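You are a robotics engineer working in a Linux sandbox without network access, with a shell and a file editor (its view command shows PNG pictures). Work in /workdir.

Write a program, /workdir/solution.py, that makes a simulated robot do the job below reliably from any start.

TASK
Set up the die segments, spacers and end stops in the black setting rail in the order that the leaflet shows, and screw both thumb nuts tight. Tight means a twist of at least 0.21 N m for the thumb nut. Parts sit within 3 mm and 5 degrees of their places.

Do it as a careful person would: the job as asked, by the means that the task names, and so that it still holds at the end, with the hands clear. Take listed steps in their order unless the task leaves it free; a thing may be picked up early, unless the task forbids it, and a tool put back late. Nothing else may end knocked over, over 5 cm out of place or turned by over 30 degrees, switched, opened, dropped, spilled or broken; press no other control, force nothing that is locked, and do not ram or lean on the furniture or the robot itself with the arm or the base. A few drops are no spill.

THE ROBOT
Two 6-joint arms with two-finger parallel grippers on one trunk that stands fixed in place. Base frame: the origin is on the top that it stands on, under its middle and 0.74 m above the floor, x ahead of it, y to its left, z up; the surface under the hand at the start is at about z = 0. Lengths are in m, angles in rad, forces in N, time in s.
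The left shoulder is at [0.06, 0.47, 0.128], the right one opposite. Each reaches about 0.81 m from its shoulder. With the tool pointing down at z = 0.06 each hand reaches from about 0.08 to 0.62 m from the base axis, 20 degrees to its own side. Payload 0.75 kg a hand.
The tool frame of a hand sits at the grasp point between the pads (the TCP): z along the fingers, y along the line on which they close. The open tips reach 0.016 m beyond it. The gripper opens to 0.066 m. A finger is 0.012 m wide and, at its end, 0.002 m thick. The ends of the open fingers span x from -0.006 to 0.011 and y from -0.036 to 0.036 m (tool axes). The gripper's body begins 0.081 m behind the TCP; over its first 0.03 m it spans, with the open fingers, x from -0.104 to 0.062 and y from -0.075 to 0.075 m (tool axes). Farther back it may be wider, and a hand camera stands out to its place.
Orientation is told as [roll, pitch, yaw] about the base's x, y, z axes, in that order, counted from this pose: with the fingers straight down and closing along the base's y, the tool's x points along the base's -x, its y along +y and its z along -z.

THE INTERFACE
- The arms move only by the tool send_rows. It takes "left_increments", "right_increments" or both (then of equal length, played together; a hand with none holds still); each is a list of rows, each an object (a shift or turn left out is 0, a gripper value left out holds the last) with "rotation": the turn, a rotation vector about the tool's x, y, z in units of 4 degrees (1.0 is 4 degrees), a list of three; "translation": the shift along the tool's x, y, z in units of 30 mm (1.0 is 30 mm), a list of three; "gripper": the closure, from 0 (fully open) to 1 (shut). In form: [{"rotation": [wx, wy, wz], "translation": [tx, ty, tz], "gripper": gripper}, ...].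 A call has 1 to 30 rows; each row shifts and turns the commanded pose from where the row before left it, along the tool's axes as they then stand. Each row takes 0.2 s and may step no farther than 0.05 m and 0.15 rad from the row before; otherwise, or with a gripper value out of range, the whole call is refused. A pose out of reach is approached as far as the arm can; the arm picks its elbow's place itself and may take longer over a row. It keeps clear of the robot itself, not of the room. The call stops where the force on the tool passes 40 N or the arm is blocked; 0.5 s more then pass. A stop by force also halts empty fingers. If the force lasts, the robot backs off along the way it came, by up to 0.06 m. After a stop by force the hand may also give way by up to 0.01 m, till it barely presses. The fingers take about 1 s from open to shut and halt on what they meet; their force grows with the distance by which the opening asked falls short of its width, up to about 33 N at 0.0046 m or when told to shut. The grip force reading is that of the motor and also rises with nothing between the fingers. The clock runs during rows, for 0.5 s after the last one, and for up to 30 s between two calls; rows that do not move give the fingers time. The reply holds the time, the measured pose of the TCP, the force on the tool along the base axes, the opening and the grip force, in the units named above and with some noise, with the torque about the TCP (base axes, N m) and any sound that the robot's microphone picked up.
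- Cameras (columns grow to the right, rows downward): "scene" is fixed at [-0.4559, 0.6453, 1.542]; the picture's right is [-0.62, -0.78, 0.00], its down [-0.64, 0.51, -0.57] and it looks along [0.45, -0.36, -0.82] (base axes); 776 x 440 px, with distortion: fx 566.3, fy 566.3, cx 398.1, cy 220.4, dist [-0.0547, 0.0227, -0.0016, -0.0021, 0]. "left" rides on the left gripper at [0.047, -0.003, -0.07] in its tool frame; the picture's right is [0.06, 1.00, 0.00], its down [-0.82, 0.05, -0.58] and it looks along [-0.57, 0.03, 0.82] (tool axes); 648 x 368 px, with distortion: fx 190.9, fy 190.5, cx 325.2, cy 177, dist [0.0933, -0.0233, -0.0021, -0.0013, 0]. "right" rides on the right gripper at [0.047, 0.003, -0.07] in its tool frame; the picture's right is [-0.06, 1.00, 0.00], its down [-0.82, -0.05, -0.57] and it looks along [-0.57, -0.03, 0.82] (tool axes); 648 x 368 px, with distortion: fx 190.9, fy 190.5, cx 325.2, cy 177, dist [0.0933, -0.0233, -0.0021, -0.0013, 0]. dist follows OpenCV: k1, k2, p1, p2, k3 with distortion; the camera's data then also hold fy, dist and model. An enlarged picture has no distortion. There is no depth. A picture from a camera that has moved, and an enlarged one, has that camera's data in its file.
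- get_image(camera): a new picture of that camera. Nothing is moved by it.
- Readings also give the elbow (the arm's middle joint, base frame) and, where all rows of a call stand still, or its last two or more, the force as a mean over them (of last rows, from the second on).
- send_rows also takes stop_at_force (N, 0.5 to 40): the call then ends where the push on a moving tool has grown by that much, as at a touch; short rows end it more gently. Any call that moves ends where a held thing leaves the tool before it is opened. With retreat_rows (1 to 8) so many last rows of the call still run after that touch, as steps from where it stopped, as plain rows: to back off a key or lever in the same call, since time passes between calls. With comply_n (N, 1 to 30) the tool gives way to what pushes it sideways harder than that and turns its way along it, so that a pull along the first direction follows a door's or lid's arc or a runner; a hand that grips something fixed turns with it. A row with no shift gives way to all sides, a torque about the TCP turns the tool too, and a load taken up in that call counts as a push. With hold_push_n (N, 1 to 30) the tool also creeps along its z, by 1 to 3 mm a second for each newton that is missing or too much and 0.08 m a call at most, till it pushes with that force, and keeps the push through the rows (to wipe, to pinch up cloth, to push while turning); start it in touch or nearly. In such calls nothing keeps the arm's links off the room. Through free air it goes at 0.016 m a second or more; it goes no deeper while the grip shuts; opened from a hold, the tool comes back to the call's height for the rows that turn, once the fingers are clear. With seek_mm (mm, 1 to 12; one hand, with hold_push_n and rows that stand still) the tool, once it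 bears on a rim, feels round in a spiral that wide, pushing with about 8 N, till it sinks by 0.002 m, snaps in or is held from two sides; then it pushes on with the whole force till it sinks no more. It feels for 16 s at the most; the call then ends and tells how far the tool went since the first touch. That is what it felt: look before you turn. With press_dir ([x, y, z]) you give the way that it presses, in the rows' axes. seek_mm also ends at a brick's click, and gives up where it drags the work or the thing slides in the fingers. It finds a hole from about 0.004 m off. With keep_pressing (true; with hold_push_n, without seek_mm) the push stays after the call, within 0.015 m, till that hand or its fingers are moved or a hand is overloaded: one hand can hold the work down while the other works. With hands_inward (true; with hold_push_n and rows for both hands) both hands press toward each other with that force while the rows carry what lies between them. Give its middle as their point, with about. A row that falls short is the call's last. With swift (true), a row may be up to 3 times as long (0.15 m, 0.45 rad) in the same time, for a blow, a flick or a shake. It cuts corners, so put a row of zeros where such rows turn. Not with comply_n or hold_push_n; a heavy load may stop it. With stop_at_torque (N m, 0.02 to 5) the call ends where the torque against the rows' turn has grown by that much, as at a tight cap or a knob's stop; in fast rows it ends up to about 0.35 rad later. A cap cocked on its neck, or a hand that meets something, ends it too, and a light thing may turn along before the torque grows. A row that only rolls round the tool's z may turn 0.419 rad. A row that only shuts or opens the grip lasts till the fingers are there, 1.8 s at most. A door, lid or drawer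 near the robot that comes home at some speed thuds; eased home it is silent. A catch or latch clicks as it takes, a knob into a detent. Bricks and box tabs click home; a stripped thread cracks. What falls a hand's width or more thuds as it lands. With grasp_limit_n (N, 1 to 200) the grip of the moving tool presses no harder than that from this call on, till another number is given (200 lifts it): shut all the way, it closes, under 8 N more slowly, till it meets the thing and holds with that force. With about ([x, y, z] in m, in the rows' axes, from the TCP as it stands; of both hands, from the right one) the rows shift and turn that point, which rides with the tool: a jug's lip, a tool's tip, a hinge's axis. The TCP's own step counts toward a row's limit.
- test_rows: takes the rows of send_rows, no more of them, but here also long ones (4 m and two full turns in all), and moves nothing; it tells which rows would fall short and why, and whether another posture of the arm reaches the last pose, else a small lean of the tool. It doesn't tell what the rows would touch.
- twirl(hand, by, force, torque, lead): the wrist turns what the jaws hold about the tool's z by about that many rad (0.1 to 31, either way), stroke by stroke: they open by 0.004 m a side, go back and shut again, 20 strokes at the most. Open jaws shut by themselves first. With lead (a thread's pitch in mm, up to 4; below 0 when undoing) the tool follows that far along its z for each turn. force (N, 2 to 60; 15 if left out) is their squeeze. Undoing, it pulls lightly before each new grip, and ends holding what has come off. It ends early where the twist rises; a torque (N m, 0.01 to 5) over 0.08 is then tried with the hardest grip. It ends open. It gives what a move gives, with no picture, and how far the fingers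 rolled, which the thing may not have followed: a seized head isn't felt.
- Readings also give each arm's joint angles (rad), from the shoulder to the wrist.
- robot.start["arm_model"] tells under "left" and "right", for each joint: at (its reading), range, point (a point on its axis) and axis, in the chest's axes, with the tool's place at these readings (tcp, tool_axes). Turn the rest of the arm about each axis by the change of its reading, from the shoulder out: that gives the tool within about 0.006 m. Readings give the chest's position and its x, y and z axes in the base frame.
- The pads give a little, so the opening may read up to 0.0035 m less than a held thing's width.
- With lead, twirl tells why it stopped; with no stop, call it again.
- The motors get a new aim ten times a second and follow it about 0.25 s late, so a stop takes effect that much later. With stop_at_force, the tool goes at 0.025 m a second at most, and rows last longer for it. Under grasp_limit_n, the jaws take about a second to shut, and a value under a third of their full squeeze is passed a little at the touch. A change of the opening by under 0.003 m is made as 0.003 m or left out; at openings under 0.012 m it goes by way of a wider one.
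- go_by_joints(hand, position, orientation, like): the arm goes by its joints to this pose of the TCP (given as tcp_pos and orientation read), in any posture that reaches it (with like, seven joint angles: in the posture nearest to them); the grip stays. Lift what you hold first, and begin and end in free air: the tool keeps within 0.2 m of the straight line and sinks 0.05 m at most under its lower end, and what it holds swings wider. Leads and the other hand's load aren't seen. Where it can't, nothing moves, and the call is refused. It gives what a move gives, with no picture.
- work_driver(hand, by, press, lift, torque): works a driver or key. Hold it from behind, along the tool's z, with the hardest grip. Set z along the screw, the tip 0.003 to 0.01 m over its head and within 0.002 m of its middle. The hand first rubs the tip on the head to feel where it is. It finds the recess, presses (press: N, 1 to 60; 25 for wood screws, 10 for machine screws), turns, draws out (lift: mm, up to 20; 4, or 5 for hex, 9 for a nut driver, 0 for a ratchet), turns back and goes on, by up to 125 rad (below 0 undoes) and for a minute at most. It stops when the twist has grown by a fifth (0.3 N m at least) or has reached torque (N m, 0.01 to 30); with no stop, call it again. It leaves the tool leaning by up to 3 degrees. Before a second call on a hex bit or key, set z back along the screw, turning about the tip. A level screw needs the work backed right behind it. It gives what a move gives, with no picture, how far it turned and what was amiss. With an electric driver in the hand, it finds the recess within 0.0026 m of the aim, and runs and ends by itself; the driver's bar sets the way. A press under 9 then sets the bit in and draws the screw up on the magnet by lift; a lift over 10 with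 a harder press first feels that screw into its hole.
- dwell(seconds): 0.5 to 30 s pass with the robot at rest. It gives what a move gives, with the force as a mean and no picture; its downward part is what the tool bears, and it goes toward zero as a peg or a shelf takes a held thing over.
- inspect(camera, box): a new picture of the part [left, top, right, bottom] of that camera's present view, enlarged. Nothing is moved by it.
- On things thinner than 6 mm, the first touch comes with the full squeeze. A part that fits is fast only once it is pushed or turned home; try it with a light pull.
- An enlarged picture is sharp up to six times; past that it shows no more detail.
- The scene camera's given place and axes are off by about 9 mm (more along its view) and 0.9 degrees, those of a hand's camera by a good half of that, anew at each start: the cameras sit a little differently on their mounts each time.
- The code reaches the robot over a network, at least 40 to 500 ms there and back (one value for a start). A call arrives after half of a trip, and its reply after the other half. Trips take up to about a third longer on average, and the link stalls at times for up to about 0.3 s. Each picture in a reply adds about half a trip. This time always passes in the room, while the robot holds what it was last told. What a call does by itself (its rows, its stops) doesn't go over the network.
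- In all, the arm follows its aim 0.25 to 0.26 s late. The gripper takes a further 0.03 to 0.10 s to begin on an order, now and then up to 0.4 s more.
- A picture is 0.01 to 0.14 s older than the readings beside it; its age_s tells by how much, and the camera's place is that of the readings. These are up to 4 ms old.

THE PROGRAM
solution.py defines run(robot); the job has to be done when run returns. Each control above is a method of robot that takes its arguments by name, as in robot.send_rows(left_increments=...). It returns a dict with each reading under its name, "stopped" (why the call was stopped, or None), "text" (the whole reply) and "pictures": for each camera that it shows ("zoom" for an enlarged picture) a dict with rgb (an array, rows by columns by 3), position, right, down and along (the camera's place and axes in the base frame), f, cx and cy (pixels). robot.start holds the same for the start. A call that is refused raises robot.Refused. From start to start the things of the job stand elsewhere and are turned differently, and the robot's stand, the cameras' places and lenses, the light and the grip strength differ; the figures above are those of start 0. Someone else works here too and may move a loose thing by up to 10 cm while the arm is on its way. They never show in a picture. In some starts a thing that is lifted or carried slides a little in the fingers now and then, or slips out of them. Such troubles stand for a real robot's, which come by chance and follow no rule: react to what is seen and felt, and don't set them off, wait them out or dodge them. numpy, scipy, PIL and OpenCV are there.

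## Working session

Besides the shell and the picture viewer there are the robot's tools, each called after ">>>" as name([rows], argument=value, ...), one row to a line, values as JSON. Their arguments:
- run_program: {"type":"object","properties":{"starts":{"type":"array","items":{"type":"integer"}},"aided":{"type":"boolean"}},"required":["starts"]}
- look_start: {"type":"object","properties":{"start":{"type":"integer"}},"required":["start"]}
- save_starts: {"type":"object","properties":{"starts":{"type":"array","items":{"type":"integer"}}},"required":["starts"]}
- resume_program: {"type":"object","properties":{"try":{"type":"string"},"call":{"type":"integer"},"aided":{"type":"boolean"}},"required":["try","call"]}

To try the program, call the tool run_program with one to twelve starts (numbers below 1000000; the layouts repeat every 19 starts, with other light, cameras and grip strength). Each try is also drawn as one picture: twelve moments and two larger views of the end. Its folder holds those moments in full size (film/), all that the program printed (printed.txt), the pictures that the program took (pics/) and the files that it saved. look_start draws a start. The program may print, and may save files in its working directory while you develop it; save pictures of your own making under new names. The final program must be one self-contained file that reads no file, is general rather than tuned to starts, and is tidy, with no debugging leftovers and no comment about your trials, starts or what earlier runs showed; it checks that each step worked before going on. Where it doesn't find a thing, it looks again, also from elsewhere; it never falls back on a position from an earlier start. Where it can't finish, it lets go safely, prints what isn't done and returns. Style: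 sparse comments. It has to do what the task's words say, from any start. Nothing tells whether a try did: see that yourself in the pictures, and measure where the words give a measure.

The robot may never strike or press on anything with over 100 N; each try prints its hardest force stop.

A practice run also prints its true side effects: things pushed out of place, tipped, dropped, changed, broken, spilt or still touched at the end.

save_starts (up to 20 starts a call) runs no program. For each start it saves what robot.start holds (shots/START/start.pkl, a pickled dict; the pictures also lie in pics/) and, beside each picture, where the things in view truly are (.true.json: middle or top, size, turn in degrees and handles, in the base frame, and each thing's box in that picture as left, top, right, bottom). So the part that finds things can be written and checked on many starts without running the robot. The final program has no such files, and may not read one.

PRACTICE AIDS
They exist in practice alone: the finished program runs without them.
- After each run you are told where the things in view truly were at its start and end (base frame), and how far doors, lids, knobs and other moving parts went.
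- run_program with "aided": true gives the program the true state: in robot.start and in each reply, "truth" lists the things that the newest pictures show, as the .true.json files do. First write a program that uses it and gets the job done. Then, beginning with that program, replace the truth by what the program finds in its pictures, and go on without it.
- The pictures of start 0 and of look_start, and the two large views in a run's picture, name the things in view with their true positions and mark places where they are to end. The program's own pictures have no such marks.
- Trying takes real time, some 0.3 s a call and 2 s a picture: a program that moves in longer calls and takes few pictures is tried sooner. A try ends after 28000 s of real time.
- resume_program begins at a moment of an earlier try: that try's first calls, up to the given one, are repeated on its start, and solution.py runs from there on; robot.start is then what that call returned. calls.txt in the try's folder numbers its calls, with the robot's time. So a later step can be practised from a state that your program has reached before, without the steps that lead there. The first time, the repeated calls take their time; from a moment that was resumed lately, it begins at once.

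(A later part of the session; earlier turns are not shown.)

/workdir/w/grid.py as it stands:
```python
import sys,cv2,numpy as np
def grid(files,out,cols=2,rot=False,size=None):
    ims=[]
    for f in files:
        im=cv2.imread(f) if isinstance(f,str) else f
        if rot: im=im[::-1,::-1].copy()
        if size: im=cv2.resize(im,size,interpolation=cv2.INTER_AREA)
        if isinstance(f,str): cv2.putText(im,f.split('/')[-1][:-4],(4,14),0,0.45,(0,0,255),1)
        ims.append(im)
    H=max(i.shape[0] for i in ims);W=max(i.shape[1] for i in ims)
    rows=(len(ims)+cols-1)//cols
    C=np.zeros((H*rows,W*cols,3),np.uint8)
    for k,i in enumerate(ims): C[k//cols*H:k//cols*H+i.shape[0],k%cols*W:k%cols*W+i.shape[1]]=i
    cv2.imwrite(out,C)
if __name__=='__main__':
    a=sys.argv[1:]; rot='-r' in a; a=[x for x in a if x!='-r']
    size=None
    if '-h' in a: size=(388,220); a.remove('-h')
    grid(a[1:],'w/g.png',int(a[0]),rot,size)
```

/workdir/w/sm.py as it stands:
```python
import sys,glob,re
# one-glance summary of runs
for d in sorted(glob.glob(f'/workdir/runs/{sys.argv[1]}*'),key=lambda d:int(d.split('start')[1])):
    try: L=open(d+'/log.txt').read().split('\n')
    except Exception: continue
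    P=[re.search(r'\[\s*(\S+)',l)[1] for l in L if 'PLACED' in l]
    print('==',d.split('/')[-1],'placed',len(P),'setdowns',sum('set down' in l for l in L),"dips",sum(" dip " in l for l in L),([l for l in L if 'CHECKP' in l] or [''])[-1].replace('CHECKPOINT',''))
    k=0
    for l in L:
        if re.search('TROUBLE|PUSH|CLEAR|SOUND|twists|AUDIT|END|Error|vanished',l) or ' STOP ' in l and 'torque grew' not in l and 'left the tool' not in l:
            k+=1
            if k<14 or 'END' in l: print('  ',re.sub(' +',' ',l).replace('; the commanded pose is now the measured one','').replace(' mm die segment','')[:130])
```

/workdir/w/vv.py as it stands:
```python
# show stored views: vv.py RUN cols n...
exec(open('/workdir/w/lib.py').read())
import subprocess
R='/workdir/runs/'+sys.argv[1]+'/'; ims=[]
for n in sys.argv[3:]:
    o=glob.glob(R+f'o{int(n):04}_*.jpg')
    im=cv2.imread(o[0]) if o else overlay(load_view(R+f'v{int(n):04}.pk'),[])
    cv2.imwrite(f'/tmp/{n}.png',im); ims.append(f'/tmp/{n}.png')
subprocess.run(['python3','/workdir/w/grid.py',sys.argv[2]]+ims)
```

>>> run_program(starts=[20,21,22,24,25,26], aided=true)

```text
start 20: the program ran to its end; ended at 2006 s after 1091 calls; force stops 1, the hardest at 40 N; side effects: ds green25 is still touched; picture: runs/029_start20/film.png
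truly, at the start (base frame, m): end stop middle [0.267, 0.412, 0.047], turned -90.0 degrees; long yellow die segment middle [0.211, 0.398, 0.031], turned 29.0 degrees; short yellow die segment middle [0.267, 0.349, 0.044], turned -90.0 degrees; middle yellow die segment middle [0.265, 0.496, 0.031], turned 149.0 degrees; spacer block middle [0.222, 0.236, 0.022], turned 170.0 degrees; middle blue die segment middle [0.186, 0.003, 0.031], turned -140.0 degrees; long blue die segment middle [0.166, 0.294, 0.031], turned 131.0 degrees; short blue die segment middle [0.352, 0.371, 0.044], turned -90.0 degrees; spacer block middle [0.197, -0.24, 0.022], turned 53.0 degrees; short green die segment middle [0.268, -0.408, 0.044], turned -90.0 degrees; middle green die segment middle [0.191, -0.422, 0.031], turned -85.0 degrees; long green die segment middle [0.391, -0.194, 0.031], turned -168.0 degrees; end stop middle [0.268, -0.472, 0.047], turned -90.0 degrees; thumb nut middle [0.169, -0.129, 0.009], turned -138.0 degrees; thumb nut middle [0.253, -0.029, 0.009], turned 178.0 degrees; leaflet middle [0.533, -0.034, 0.133], turned -92.0 degrees
truly, at the end (base frame, m): end stop middle [0.31, 0.13, 0.047], turned -90.0 degrees; long yellow die segment middle [0.31, 0.092, 0.044], turned 90.0 degrees; short yellow die segment middle [0.31, 0.064, 0.044], turned -90.0 degrees; middle yellow die segment middle [0.31, 0.044, 0.044], turned 90.0 degrees; spacer block middle [0.31, 0.022, 0.035], turned 90.0 degrees; middle blue die segment middle [0.31, -0.001, 0.044], turned 90.0 degrees; long blue die segment middle [0.31, -0.033, 0.044], turned 90.0 degrees; short blue die segment middle [0.31, -0.061, 0.044], turned 89.0 degrees; spacer block middle [0.31, -0.079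, 0.035], turned 88.0 degrees; short green die segment middle [0.228, -0.439, 0.008], turned -102.0 degrees; middle green die segment middle [0.184, -0.422, 0.031], turned -81.0 degrees; long green die segment middle [0.391, -0.194, 0.031], turned -168.0 degrees; end stop middle [0.268, -0.472, 0.047], turned -90.0 degrees; thumb nut middle [0.169, -0.129, 0.009], turned -138.0 degrees; thumb nut middle [0.31, 0.13, 0.083], turned 65.0 degrees; longest green die segment middle [0.353, -0.46, 0.044], turned -90.0 degrees

start 21: the program ran to its end; ended at 2796 s after 1812 calls; force stops 7, the hardest at 40 N; side effects: none; picture: runs/029_start21/film.png
truly, at the start (base frame, m): end stop middle [0.317, 0.412, 0.047], turned -90.0 degrees; long yellow die segment middle [0.26, -0.081, 0.031], turned 30.0 degrees; short yellow die segment middle [0.317, 0.349, 0.044], turned -90.0 degrees; middle yellow die segment middle [0.438, 0.485, 0.031], turned -32.0 degrees; spacer block middle [0.21, 0.362, 0.022], turned 103.0 degrees; middle blue die segment middle [0.272, -0.03, 0.031], turned 28.0 degrees; long blue die segment middle [0.233, 0.414, 0.031], turned -36.0 degrees; short blue die segment middle [0.402, 0.371, 0.044], turned -90.0 degrees; spacer block middle [0.455, -0.336, 0.022], turned 92.0 degrees; short green die segment middle [0.318, -0.408, 0.044], turned -90.0 degrees; middle green die segment middle [0.325, -0.55, 0.031], turned 13.0 degrees; long green die segment middle [0.239, -0.53, 0.031], turned 141.0 degrees; end stop middle [0.318, -0.472, 0.047], turned -90.0 degrees; thumb nut middle [0.441, 0.029, 0.009], turned 63.0 degrees; thumb nut middle [0.109, -0.009, 0.009], turned -179.0 degrees; longest yellow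 die segment middle [0.402, 0.302, 0.044], turned -90.0 degrees
truly, at the end (base frame, m): end stop middle [0.36, 0.129, 0.047], turned -90.0 degrees; long yellow die segment middle [0.36, 0.091, 0.044], turned 90.0 degrees; short yellow die segment middle [0.36, 0.064, 0.044], turned -90.0 degrees; middle yellow die segment middle [0.36, 0.044, 0.044], turned 90.0 degrees; spacer block middle [0.36, 0.021, 0.035], turned -90.0 degrees; middle blue die segment middle [0.36, -0.001, 0.044], turned 90.0 degrees; long blue die segment middle [0.36, -0.034, 0.044], turned 90.0 degrees; short blue die segment middle [0.36, -0.061, 0.044], turned -90.0 degrees; spacer block middle [0.36, -0.079, 0.035], turned -90.0 degrees; short green die segment middle [0.36, -0.096, 0.044], turned -90.0 degrees; middle green die segment middle [0.36, -0.116, 0.044], turned 90.0 degrees; long green die segment middle [0.36, -0.149, 0.044], turned 89.0 degrees; end stop middle [0.36, -0.191, 0.055], turned -141.0 degrees; thumb nut middle [0.36, 0.13, 0.083], turned -14.0 degrees; thumb nut middle [0.36, -0.19, 0.085], turned 16.0 degrees; longest green die segment middle [0.403, -0.46, 0.044], turned -90.0 degrees

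start 22: the program ran to its end; ended at 1277 s after 835 calls; force stops 0; side effects: none; picture: runs/029_start22/film.png
truly, at the start (base frame, m): end stop middle [0.317, 0.412, 0.047], turned -90.0 degrees; long yellow die segment middle [0.463, -0.059, 0.031], turned -14.0 degrees; short yellow die segment middle [0.317, 0.349, 0.044], turned -90.0 degrees; middle yellow die segment middle [0.274, 0.457, 0.031], turned 38.0 degrees; spacer block middle [0.26, 0.337, 0.022], turned 152.0 degrees; middle blue die segment middle [0.217, -0.204, 0.031], turned 37.0 degrees; long blue die segment middle [0.472, 0.048, 0.031], turned 94.0 degrees; short blue die segment middle [0.402, 0.371, 0.044], turned -90.0 degrees; spacer block middle [0.19, -0.337, 0.022], turned 78.0 degrees; short green die segment middle [0.318, -0.408, 0.044], turned -90.0 degrees; middle green die segment middle [0.237, -0.347, 0.031], turned 73.0 degrees; long green die segment middle [0.188, -0.281, 0.031], turned 131.0 degrees; end stop middle [0.318, -0.472, 0.047], turned -90.0 degrees; thumb nut middle [0.5, 0.27, 0.009], turned -153.0 degrees; thumb nut middle [0.223, 0.143, 0.009], turned -1.0 degrees; longest yellow die segment middle [0.402, 0.302, 0.044], turned -90.0 degrees
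truly, at the end (base frame, m): end stop middle [0.36, 0.129, 0.047], turned -90.0 degrees; long yellow die segment middle [0.36, 0.091, 0.044], turned 90.0 degrees; short yellow die segment middle [0.36, 0.064, 0.044], turned 90.0 degrees; middle yellow die segment middle [0.36, 0.044, 0.044], turned -90.0 degrees; spacer block middle [0.36, 0.021, 0.035], turned 90.0 degrees; middle blue die segment middle [0.36, -0.001, 0.044], turned -91.0 degrees; long blue die segment middle [0.36, -0.034, 0.044], turned 90.0 degrees; short blue die segment middle [0.36, -0.062, 0.044], turned -90.0 degrees; spacer block middle [0.36, -0.079, 0.035], turned 90.0 degrees; short green die segment middle [0.36, -0.097, 0.044], turned -90.0 degrees; middle green die segment middle [0.36, -0.117, 0.044], turned 90.0 degrees; long green die segment middle [0.36, -0.149, 0.044], turned -90.0 degrees; end stop middle [0.36, -0.189, 0.047], turned -90.0 degrees; thumb nut middle [0.36, 0.13, 0.083], turned 67.0 degrees; thumb nut middle [0.36, -0.19, 0.083], turned -56.0 degrees; longest green die segment middle [0.403, -0.46, 0.044], turned -90.0 degrees

start 24: the program ran to its end; ended at 1367 s after 857 calls; force stops 0; side effects: none; picture: runs/029_start24/film.png
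truly, at the start (base frame, m): end stop middle [0.318, 0.412, 0.047], turned -90.0 degrees; long yellow die segment middle [0.177, -0.002, 0.031], turned 145.0 degrees; short yellow die segment middle [0.317, 0.349, 0.044], turned -90.0 degrees; middle yellow die segment middle [0.228, 0.348, 0.031], turned 12.0 degrees; spacer block middle [0.27, 0.315, 0.022], turned 167.0 degrees; middle blue die segment middle [0.438, -0.062, 0.031], turned -95.0 degrees; long blue die segment middle [0.176, 0.113, 0.031], turned -133.0 degrees; short blue die segment middle [0.402, 0.371, 0.044], turned -90.0 degrees; spacer block middle [0.245, -0.372, 0.022], turned -30.0 degrees; short green die segment middle [0.317, -0.408, 0.044], turned -90.0 degrees; middle green die segment middle [0.266, -0.277, 0.031], turned 130.0 degrees; long green die segment middle [0.453, 0.009, 0.031], turned 29.0 degrees; end stop middle [0.318, -0.472, 0.047], turned -90.0 degrees; thumb nut middle [0.299, -0.08, 0.009], turned 75.0 degrees; thumb nut middle [0.276, -0.15, 0.009], turned 146.0 degrees; longest yellow die segment middle [0.402, 0.302, 0.044], turned -90.0 degrees
truly, at the end (base frame, m): long yellow die segment middle [0.36, 0.092, 0.044], turned 90.0 degrees; short yellow die segment middle [0.36, 0.064, 0.044], turned -90.0 degrees; middle yellow die segment middle [0.36, 0.044, 0.044], turned 90.0 degrees; spacer block middle [0.36, 0.021, 0.035], turned -90.0 degrees; middle blue die segment middle [0.36, -0.002, 0.044], turned -90.0 degrees; long blue die segment middle [0.36, -0.034, 0.044], turned -90.0 degrees; short blue die segment middle [0.36, -0.062, 0.044], turned -90.0 degrees; spacer block middle [0.36, -0.079, 0.035], turned 91.0 degrees; short green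 die segment middle [0.36, -0.098, 0.044], turned -90.0 degrees; middle green die segment middle [0.36, -0.118, 0.044], turned 90.0 degrees; long green die segment middle [0.36, -0.151, 0.044], turned 90.0 degrees; end stop middle [0.36, -0.189, 0.047], turned 90.0 degrees; thumb nut middle [0.36, -0.19, 0.083], turned 141.0 degrees; longest green die segment middle [0.403, -0.46, 0.044], turned -90.0 degrees; longest blue die segment middle [0.403, -0.337, 0.044], turned -90.0 degrees; longest yellow die segment middle [0.402, 0.302, 0.044], turned -90.0 degrees

start 25: the program ran to its end; ended at 1152 s after 638 calls; force stops 0; side effects: none; picture: runs/029_start25/film.png
truly, at the start (base frame, m): end stop middle [0.317, 0.512, 0.047], turned -90.0 degrees; long yellow die segment middle [0.266, 0.001, 0.031], turned -26.0 degrees; short yellow die segment middle [0.317, 0.449, 0.044], turned -90.0 degrees; middle yellow die segment middle [0.279, 0.105, 0.031], turned 35.0 degrees; spacer block middle [0.321, 0.215, 0.022], turned -89.0 degrees; middle blue die segment middle [0.437, -0.09, 0.031], turned 134.0 degrees; long blue die segment middle [0.473, 0.314, 0.031], turned -56.0 degrees; short blue die segment middle [0.402, 0.471, 0.044], turned -90.0 degrees; spacer block middle [0.474, 0.015, 0.022], turned -33.0 degrees; short green die segment middle [0.318, -0.308, 0.044], turned -90.0 degrees; middle green die segment middle [0.198, -0.103, 0.031], turned 22.0 degrees; long green die segment middle [0.257, -0.332, 0.031], turned 149.0 degrees; end stop middle [0.318, -0.372, 0.047], turned -90.0 degrees; thumb nut middle [0.196, 0.115, 0.009], turned -92.0 degrees; thumb nut middle [0.434, 0.116, 0.009], turned -101.0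 degrees; longest blue die segment middle [0.403, -0.237, 0.044], turned -90.0 degrees
truly, at the end (base frame, m): end stop middle [0.36, 0.231, 0.055], turned 55.0 degrees; long yellow die segment middle [0.36, 0.189, 0.044], turned -90.0 degrees; short yellow die segment middle [0.317, 0.449, 0.044], turned -90.0 degrees; middle yellow die segment middle [0.279, 0.105, 0.031], turned 35.0 degrees; spacer block middle [0.321, 0.215, 0.022], turned -89.0 degrees; middle blue die segment middle [0.437, -0.09, 0.031], turned 134.0 degrees; long blue die segment middle [0.473, 0.314, 0.031], turned -56.0 degrees; short blue die segment middle [0.402, 0.471, 0.044], turned -90.0 degrees; spacer block middle [0.474, 0.015, 0.022], turned -33.0 degrees; short green die segment middle [0.318, -0.308, 0.044], turned -90.0 degrees; middle green die segment middle [0.198, -0.103, 0.031], turned 22.0 degrees; long green die segment middle [0.257, -0.332, 0.031], turned 149.0 degrees; end stop middle [0.318, -0.372, 0.047], turned -90.0 degrees; thumb nut middle [0.36, 0.23, 0.085], turned 78.0 degrees; thumb nut middle [0.432, 0.115, 0.009], turned -108.0 degrees; longest yellow die segment middle [0.402, 0.402, 0.044], turned -90.0 degrees

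start 26: the program ran to its end; ended at 1640 s after 1021 calls; force stops 0; side effects: none; picture: runs/029_start26/film.png
truly, at the start (base frame, m): end stop middle [0.318, 0.412, 0.047], turned -90.0 degrees; long yellow die segment middle [0.173, 0.169, 0.031], turned -94.0 degrees; short yellow die segment middle [0.317, 0.349, 0.044], turned -90.0 degrees; middle yellow die segment middle [0.28, 0.477, 0.031], turned -81.0 degrees; spacer block middle [0.476, 0.408, 0.022], turned 40.0 degrees; middle blue die segment middle [0.194, -0.108, 0.031], turned -177.0 degrees; long blue die segment middle [0.472, 0.028, 0.031], turned -179.0 degrees; short blue die segment middle [0.402, 0.371, 0.044], turned -90.0 degrees; spacer block middle [0.276, -0.232, 0.022], turned 97.0 degrees; short green die segment middle [0.317, -0.408, 0.044], turned -90.0 degrees; middle green die segment middle [0.195, -0.16, 0.031], turned 104.0 degrees; long green die segment middle [0.477, -0.107, 0.031], turned -51.0 degrees; end stop middle [0.318, -0.472, 0.047], turned -90.0 degrees; thumb nut middle [0.472, -0.042, 0.009], turned 33.0 degrees; thumb nut middle [0.285, 0.008, 0.009], turned -27.0 degrees; longest yellow die segment middle [0.402, 0.302, 0.044], turned -90.0 degrees
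truly, at the end (base frame, m): end stop middle [0.36, 0.13, 0.047], turned -90.0 degrees; long yellow die segment middle [0.36, 0.092, 0.044], turned -90.0 degrees; short yellow die segment middle [0.36, 0.064, 0.044], turned -90.0 degrees; middle yellow die segment middle [0.36, 0.044, 0.044], turned -90.0 degrees; spacer block middle [0.36, 0.021, 0.035], turned -90.0 degrees; middle blue die segment middle [0.36, -0.001, 0.044], turned 90.0 degrees; long blue die segment middle [0.36, -0.034, 0.044], turned 90.0 degrees; short blue die segment middle [0.36, -0.061, 0.044], turned 90.0 degrees; spacer block middle [0.36, -0.079, 0.035], turned 90.0 degrees; short green die segment middle [0.36, -0.097, 0.044], turned -91.0 degrees; middle green die segment middle [0.36, -0.117, 0.044], turned 90.0 degrees; long green die segment middle [0.36, -0.15, 0.044], turned -90.0 degrees; end stop middle [0.36, -0.189, 0.047], turned 90.0 degrees; thumb nut middle [0.36, -0.19, 0.083], turned -27.0 degrees; thumb nut middle [0.36, 0.13, 0.083], turned -85.0 degrees; longest green die segment middle [0.403, -0.46, 0.044], turned -90.0 degrees
```

```bash
cd /workdir && sed -i "s/'TROUBLE|PUSH|CLEAR|SOUND|twists|AUDIT|END|Error|vanished'/'TROUBLE|PUSH|CLEAR|SELFDROP|AUDIT|END|Error'/; s/if k<14 or/if k<26 or/; s/        if re.search(/        if 'not properly' in l: continue\n        if re.search(/" w/sm.py && python3 w/sm.py 029
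```

```text
== 029_start20 placed 12 setdowns 1 dips 49 1090  1991  real 1994 cpu 445
    62 138 TROUBLE the left arm: stopped in row 6 (left hand): the held thing left the tool
    89 206 SELFDROP end stop
    144 326 SELFDROP thumb nut
    258 516 SELFDROP yellow 40
    300 541 PUSH left [-418.4 -135.8 29.8] [-0.2 -0.3 -0.9] [-43.2 8.6 0.]
    337 592 PUSH left [-556.4 -127.7 29.2] [0.3 -0.3 -0.9] [43.2 8.6 0.]
    387 639 PUSH left [-425.6 -129.9 30.8] [-0.2 -0.3 -0.9] [-43.2 8.6 0.]
    437 689 PUSH left [-547.4 -114.2 29.9] [-0. -0.3 -0.9] [43.2 -8.6 0.]
    456 737 TROUBLE the yellow 40 cannot be reached
    496 775 PUSH left [-439.3 -131.4 29.6] [-0. -0.3 -0.9] [-43.2 8.6 0.]
    537 867 STOP send_rows stopped in row 5 (left hand): the force on the tool passed its limit at 40 N (the readings are from after 
    537 867 TROUBLE the left arm: stopped in row 5 (left hand): the force on the tool passed its limit at 40 N (the readings are from
    611 998 TROUBLE the left arm: stopped in row 5 (left hand): the held thing left the tool
    631 1032 TROUBLE the left arm: stopped in row 6 (left hand): the held thing left the tool
    894 1422 SELFDROP green 15
    918 1480 PUSH right [351.3 -81.8 20.1] [0.3 -0.3 -0.9] [43.2 -8.6 0.]
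    937 1540 PUSH right [475.8 -104.2 22.] [0. 0. -1.] [-43.2 8.6 0.]
    956 1594 PUSH right [361. -87.4 21.] [0.3 -0. -0.9] [43.2 8.6 0.]
    985 1672 PUSH right [493.2 -76.4 21.] [-0.3 0. -0.9] [-43.2 -8.6 0.]
   1003 1714 TROUBLE the green 15 cannot be reached
   1012 1746 TROUBLE the green 15 cannot be reached
   1022 1780 TROUBLE the green 15 cannot be reached
   1032 1812 TROUBLE the green 15 cannot be reached
   1042 1850 TROUBLE the green 15 cannot be reached
   1051 1875 TROUBLE the green 15 cannot be reached
   1091 2006 END ['green 15', 'green 25', 'green 40', 'end stop', 'thumb nut']
== 029_start21 placed 15 setdowns 8 dips 46 1802  2773  real 2541 cpu 299
    341 548 SELFDROP blue 25
    473 748 SELFDROP blue 15
    590 941 SELFDROP spacer
    641 1020 TROUBLE the right arm: stopped in row 6 (right hand): the held thing left the tool
    660 1054 SELFDROP green 15
    732 1217 TROUBLE the right arm: stopped in row 6 (right hand): the held thing left the tool
    831 1371 SELFDROP end stop
    930 1564 TROUBLE the right arm: stopped in row 5 (right hand): the held thing left the tool
   1016 1710 TROUBLE the right arm: stopped in row 3 (right hand): the held thing left the tool
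   1017 1711 TROUBLE the right arm: stopped in row 4 (right hand): the held thing left the tool
   1247 2015 TROUBLE the right arm: stopped in row 5 (right hand): the held thing left the tool
   1248 2017 TROUBLE the right arm: stopped in row 3 (right hand): the held thing left the tool
   1674 2528 TROUBLE the end stop is not where it was
   1695 2570 STOP send_rows stopped in row 6 (right hand): the force on the tool passed its limit at 40 N (the readings are from afte
   1695 2570 TROUBLE the right arm: stopped in row 6 (right hand): the force on the tool passed its limit at 40 N (the readings are f
   1696 2572 STOP send_rows stopped in row 5 (right hand): the arm was blocked time: 2572.4 | left_tcp_pos: [0.2853, 0.5866, 0.2246] 
   1696 2572 TROUBLE the right arm: stopped in row 5 (right hand): the arm was blocked
   1697 2574 TROUBLE the right arm: stopped in row 3 (right hand): the held thing left the tool
   1718 2615 STOP send_rows stopped in row 5 (right hand): the force on the tool passed its limit at 40 N (the readings are from afte
   1718 2615 TROUBLE the right arm: stopped in row 5 (right hand): the force on the tool passed its limit at 40 N (the readings are f
   1719 2616 STOP send_rows stopped in row 5 (right hand): the force on the tool passed its limit at 40 N (the readings are from afte
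   1719 2616 TROUBLE the right arm: stopped in row 5 (right hand): the force on the tool passed its limit at 40 N (the readings are f
   1720 2618 TROUBLE the right arm: stopped in row 4 (right hand): the held thing left the tool
   1739 2652 STOP send_rows stopped in row 5 (right hand): the force on the tool passed its limit at 40 N (the readings are from afte
   1739 2652 TROUBLE the right arm: stopped in row 5 (right hand): the force on the tool passed its limit at 40 N (the readings are f
   1812 2796 END ['end stop']
== 029_start22 placed 17 setdowns 3 dips 56  820  1248  real 1076 cpu 96
    63 136 SELFDROP end stop
    221 392 SELFDROP yellow 15
    580 901 SELFDROP green 40
    834 1272 AUDIT [1. 0.3 -0.1 0.5 -0.4 -0.2 -0. -0.4 -0.1 -0.4 -0.4 -0.2 -0.2 -0.3 0.2]
    835 1277 END []
== 029_start24 placed 15 setdowns 4 dips 50  842  1336  real 1156 cpu 110
    285 458 SELFDROP spacer
    365 588 SELFDROP blue 25
    512 834 SELFDROP blue 15
    668 1064 SELFDROP green 40
    856 1362 AUDIT [-0.5 0.2 -0.5 -0.6 -0.6 0. 0.2 -0.6 -0.4 0.3 0.8 0.8 1. -0.6 0.3]
    857 1367 END []
== 029_start25 placed 18 setdowns 0 dips 14  631  1130  real 821 cpu 89
    66 162 SELFDROP end stop
    114 250 SELFDROP thumb nut
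    201 420 TROUBLE the left arm: stopped in row 3 (left hand): the held thing left the tool
    202 423 TROUBLE the left arm: stopped in row 4 (left hand): the held thing left the tool
    255 512 SELFDROP yellow 40
    508 915 TROUBLE the fingers missed the yellow 40
    600 1066 TROUBLE the fingers missed the yellow 40
    621 1112 TROUBLE the fingers missed the yellow 40
    636 1145 TROUBLE the yellow 40 is not where it was
    636 1145 TROUBLE no more headway is made
    638 1151 END ['yellow 40', 'yellow 15', 'yellow 25', 'spacer', 'blue 25', 'blue 40', 'blue 15', 'spacer', 'green 15', 'green 25',
== 029_start26 placed 15 setdowns 9 dips 36 1006  1610  real 1417 cpu 221
    221 361 SELFDROP yellow 25
    268 430 SELFDROP spacer
    374 588 SELFDROP blue 40
    448 712 SELFDROP blue 15
    529 837 SELFDROP spacer
    636 978 SELFDROP green 40
    708 1088 SELFDROP end stop
    741 1181 TROUBLE the right arm: stopped in row 5 (right hand): the held thing left the tool
    802 1282 TROUBLE the end stop is not where it was
    867 1381 SELFDROP thumb nut
   1020 1635 AUDIT [0.5 0.5 -0.1 0.4 -0.2 -0.3 -0.2 -0.9 -0.8 -0.7 -0.4 -0.7 -0.6 -0.4 0.3]
   1021 1640 END []
```

```bash
cd /workdir && grep -v "settle\|CHECK\|stock" runs/029_start25/log.txt | awk '$1>=66 && $1<=256' | cut -c1-170
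```

```text
  66   162 SELFDROP end stop
  68   165 TROUBLE the end stop is not properly in the fingers
  78   181     identify end stop [-448.3 -1.9 25.2] up [-0. 0. 1.] sup 0.82 paint 1.47 merit 22280 rival 0.00 upright
  78   181 FILL end stop [-159.8 0. 20.] from [-448.3 -1.9 25.2] up [-0. 0. 1.]
  78   181   picking left cost 2.26 grip z [0. 0. -1.] y [0. 1. 0.]
  83   195     refit end stop n 183 sup 0.95 moved [0.5 -0.1 0.] [0. 0.1 -0.1] at [-447.9 -1.9 25.2]
  89   204   gripped 25.50 26.00
  91   207     held end stop n 226 sup 0.91 moved [0.8 -0. 0.1] [-0. 0.3 -0.] at [-449.5 -2.8 136.2]
  91   207   to [-159.8 0. 20.] [0. 0. 1.] True
  94   215     held end stop n 215 sup 0.88 moved [0.2 -0. -0.4] [0.1 0. -0.1] at [-162.1 -0.1 130.6]
  98   221     dip [0.5 0.4 -1.6] [0. 0. -2.] [0.7 0.4 2.3]
  99   223     dip [0.3 0.6 -5.1] [-0.3 -0.3 -5.6] [3. -2.4 2.]
 103   230     refit end stop n 180 sup 0.92 moved [0.3 -0.6 0.3] [-0.1 -0.3 0.1] at [-159.5 -0.6 47.2]
 103   230   PLACED end stop [0.5 -0.6 0.3]
 103   230 FILL thumb nut [-159.8 0. 74.] from [-46.3 73.9 9.] up [-0. 0. 1.]
 103   230   picking left cost 1.44 grip z [0. 0. -1.] y [-1. 0. 0.]
 109   241     refit thumb nut n 219 sup 0.93 moved [0.1 -0.1 0.1] [0.2 0. 0.] at [-46.2 73.8 9.1]
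 113   248   gripped 28.50 29.00
 114   250 SELFDROP thumb nut
 115   252   SOUND heard: thud
 116   253 TROUBLE the thumb nut is not properly in the fingers
 126   270     identify thumb nut [-44.8 71.7 8.6] up [-0. 0. 1.] sup 0.91 paint 1.86 merit 15630 rival 0.00 upright
 126   270 FILL thumb nut [-159.8 0. 74.] from [-45.3 -163.6 9.6] up [-0. -0. 1.]
 126   270   picking left cost 1.37 grip z [0. 0. -1.] y [0. 1. 0.]
 131   281     refit thumb nut n 214 sup 0.91 moved [-0.2 0. -0.] [0.1 0.1 0.2] at [-45.6 -163.6 9.5]
 134   286   gripped 29.00 29.00
 136   289     held thumb nut n 202 sup 0.98 moved [-0.9 0. -1.3] [0.1 0.1 0.] at [-45.5 -164.1 122.5]
 136   289   to [-159.8 0. 74.] [0. 0. 1.] True
 139   294     held thumb nut n 214 sup 0.97 moved [0. 0. -0.1] [0. 0.2 0.] at [-158.5 -2.6 113.9]
 144   302     dip [0.9 -1.4 0.] [0. 0. -2.] [0.4 -1.7 15.1]
 145   303     dip [1.8 -0.2 -0.1] [-0.5 0.9 -4.] [-1.4 -2.4 15.7]
 146   305     dip [1.9 -0. -0.1] [-1.6 1. -4.1] [-1.7 -3.1 16.3]
 147   307     dip [1.8 0.1 -0.1] [-2.8 1. -4.1] [0.7 -5.9 14.3]
 148   309     dip [1.8 0.2 -0.1] [-3. 0.9 -4.1] [1.5 -5.3 10.7]
 149   311     dip [1.7 0.3 -0.1] [-3. 1.1 -4.1] [0. -6.5 16.1]
 150   313     dip [1.2 0.6 -0.3] [-3. 1.5 -4.1] [-0.4 -2.1 11.1]
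 151   314     dip [-0.7 0.8 -2.2] [-3. 1.5 -4.3] [0.8 -3.9 3.7]
 152   316     dip [-0.6 1. -4.3] [-3. 0.7 -6.2] [0.5 -2.7 4.1]
 156   320     refit thumb nut n 216 sup 0.99 moved [-0.3 0.4 -0.] [0.4 0.2 -0.2] at [-160.1 0.4 91.]
 156   320   PLACED thumb nut [-0.3 0.4 -0.]
 156   320 FILL thumb nut [-159.8 0. 74.] from [-160.1 0.4 91.] up [0. -0. 1.]
 162   334     nut thumb nut n 206 sup 0.93 moved [0.1 0.3 0.] [0. -0.1 -0.] at [-159.7 0.3 91.]
 164   342   stroke 8.00 False 2.69 -0.00 27.20
 168   349     nut thumb nut n 204 sup 0.93 moved [0.1 0.1 -1.2] [0.2 0.1 0.] at [-159.7 0.1 89.8]
 170   356   stroke 6.76 False 2.68 0.02 27.50
 174   362     nut thumb nut n 206 sup 0.95 moved [0.2 0.1 -1.1] [-0. -0.1 0.] at [-159.6 0.1 88.7]
 176   369   stroke 5.70 False 2.68 0.08 27.50
 181   377     nut thumb nut n 206 sup 0.99 moved [0.3 0.2 -1.1] [-0.2 -0.1 -0.] at [-159.5 0.2 87.6]
 183   384   stroke 4.59 False 2.69 0.09 27.50
 187   390     nut thumb nut n 206 sup 0.99 moved [0.5 0.3 -1.1] [0.2 0.1 0.] at [-159.3 0.3 86.5]
 189   397   stroke 3.48 False 2.69 -0.03 33.80
 193   403     nut thumb nut n 206 sup 0.95 moved [0.5 0.5 0.1] [0.2 0. -0.] at [-159.3 0.5 86.5]
 195   410   stroke 3.53 False 2.69 0.04 27.50
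 199   416     nut thumb nut n 206 sup 0.98 moved [-0. 0.1 -1.] [0.3 -0.1 -0.] at [-159.8 0.1 85.6]
 201   420   STOP send_rows stopped in row 3 (left hand): the held thing left the tool; the commanded pose is now the measured one time: 420.4 | left_tcp_pos: [0.3594, 0.
 201   420 TROUBLE the left arm: stopped in row 3 (left hand): the held thing left the tool; the commanded pose is now the measured one
 202   423   STOP send_rows stopped in row 4 (left hand): the held thing left the tool; the commanded pose is now the measured one time: 423.0 | left_tcp_pos: [0.3599, 0.
 202   423 TROUBLE the left arm: stopped in row 4 (left hand): the held thing left the tool; the commanded pose is now the measured one
 211   437 FILL thumb nut [-159.8 0. 74.] from [-159.8 0. 85.6] up [0. 0. 1.]
 218   456     nut thumb nut n 206 sup 0.98 moved [0.2 0.2 -0.3] [0. -0.1 0.] at [-159.6 0.2 85.3]
 220   464   STOP send_rows stopped in row 3 (left hand): the torque grew by the amount asked; the commanded pose is now the measured one time: 464.2 | left_tcp_pos: [0.3
 220   464   stroke 2.26 True -1.99 -0.17 27.50
 225   469     nut thumb nut n 210 sup 0.92 moved [0.3 0. 0.1] [-0.2 -0.1 0.] at [-159.5 0. 85.4]
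 233   479   twists 0.33 0.32 0.36 0.37 0.38 0.34 0.37 opening 27.00
 236   482     nut thumb nut n 211 sup 0.90 moved [0. -0.2 -0.3] [-0. -0.1 0.] at [-159.8 -0.2 85.1]
 241   489   twists 0.22 0.36 0.39 0.41 opening 27.00
 244   492     refit thumb nut n 218 sup 0.92 moved [0.1 -0.1 0.2] [-0.1 0.2 0.5] at [-159.7 -0.1 85.3]
 244   492 FILL yellow 40 mm die segment [-121.2 0. 13.] from [68.7 -94. 30.5] up [0. 0. 1.]
 244   492   picking left cost 0.82 grip z [0. 0. -1.] y [0. 1. 0.]
 249   501     refit yellow 40 n 283 sup 0.97 moved [0.2 -0.2 -0.4] [0.2 -0.6 0.] at [68.9 -94.1 30.1]
 254   509   gripped 15.50 16.00
 255   512 SELFDROP yellow 40 mm die segment
 256   513   SOUND heard: thud
```

```bash
cd /workdir && awk '$1>=182 && $1<=220' runs/029_start25/calls.log | grep -v "get_image\|inspect" | sed -E 's/ q \[[^]]*, ([-0-9.]+)\] c \[[^]]*\]/ roll \1/' | cut -c1-150; python3 w/vv.py 029_start25 3 187 193 199 218 225 244
```

```text
182 379.7 left send_rows [-156.25, 1.72, 100.51] roll -2.7012 w 28.5 11.7 F [6.0, -5.4, 0.4]
183 383.9 left send_rows [-157.53, 4.9, 100.13] roll 2.6904 w 27.5 12.4 F [4.6, -3.9, -2.8]
184 385.3 left send_rows [-157.92, 5.08, 100.22] roll 2.6955 w 44.5 0.0 F [4.7, -2.6, -1.1]
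185 389.1 left send_rows [-156.54, 0.75, 100.4] roll -2.6885 w 44.5 0.1 F [2.5, -2.5, -0.5]
186 390.3 left send_rows [-155.66, 1.69, 98.29] roll -2.6963 w 44.5 0.1 F [-4.2, 4.0, 0.9]
188 393.0 left send_rows [-154.76, 2.24, 96.92] roll -2.7011 w 33.5 12.7 F [-3.7, 3.4, -1.1]
189 396.7 left send_rows [-157.03, 5.48, 97.42] roll 2.6897 w 33.8 12.2 F [-1.5, 0.6, 0.9]
190 398.0 left send_rows [-156.49, 5.78, 97.23] roll 2.6977 w 43.5 0.1 F [-1.5, 0.9, 3.2]
191 401.9 left send_rows [-153.76, 3.0, 97.21] roll -2.6937 w 43.5 0.1 F [1.1, -0.1, 1.2]
192 403.0 left send_rows [-154.33, 1.72, 97.96] roll -2.6951 w 43.5 0.0 F [6.5, -6.9, -0.8]
194 405.9 left send_rows [-156.32, 1.55, 97.94] roll -2.7014 w 28.3 12.5 F [9.4, -7.0, -0.3]
195 409.6 left send_rows [-157.75, 4.61, 98.63] roll 2.6859 w 27.5 11.9 F [9.6, -9.0, -0.3]
196 411.0 left send_rows [-158.47, 3.27, 98.75] roll 2.6972 w 44.5 0.0 F [2.3, -3.0, -2.7]
197 414.7 left send_rows [-156.31, 0.36, 99.04] roll -2.6855 w 44.5 0.0 F [4.3, -2.5, -2.0]
198 416.0 left send_rows [-155.84, 1.91, 96.91] roll -2.698 w 44.5 0.1 F [-5.6, 5.6, -0.8]
200 418.4 left send_rows [-154.76, 2.51, 96.0] roll -2.6999 w 35.5 11.5 F [-0.8, 1.3, 1.4]
201 420.4 left send_rows [-153.51, -2.17, 96.36] roll -1.9208 w 27.5 12.7 F [0.0, -0.1, -1.1]
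202 423.0 left send_rows [-153.54, -1.77, 129.63] roll -1.9176 w 0.0 0.1 F [-1.4, 2.2, -1.2]
203 425.2 left send_rows [-121.97, -20.07, 170.65] roll -1.8839 w 66.0 0.1 F [-2.1, 2.8, -4.9]
206 431.8 left send_rows [-237.8, -45.66, 147.2] roll 0.6444 w 66.0 0.1 F [7.2, -3.6, 1.8]
209 437.0 left send_rows [-200.68, 81.23, 149.76] roll 1.7556 w 66.0 0.0 F [-10.5, 4.5, -3.6]
212 446.4 left send_rows [-160.59, 10.31, 131.16] roll -2.0803 w 66.0 0.1 F [7.8, -6.8, -0.3]
213 448.8 left send_rows [-156.97, 2.5, 127.43] roll -2.696 w 66.0 0.1 F [8.3, -5.0, 0.4]
214 451.6 left send_rows [-156.89, 2.11, 127.5] roll -2.6998 w 43.0 0.0 F [3.6, -3.0, -0.5]
215 452.7 left send_rows [-156.89, 2.01, 127.7] roll -2.6999 w 43.0 0.0 F [5.0, -2.6, -0.8]
216 454.5 left send_rows [-156.4, 2.34, 97.65] roll -2.7069 w 43.0 0.1 F [1.9, -0.8, 3.3]
217 455.6 left send_rows [-155.25, 1.25, 95.63] roll -2.7032 w 43.0 0.0 F [-6.4, 4.6, -1.5]
219 462.5 left send_rows [-154.74, 1.64, 95.94] roll -2.7024 w 28.5 12.5 F [-5.4, 4.6, -0.1]
220 464.2 left send_rows [-155.23, -0.95, 96.15] roll -1.9897 w 27.5 12.7 F [-1.4, 0.6, 0.3]
```

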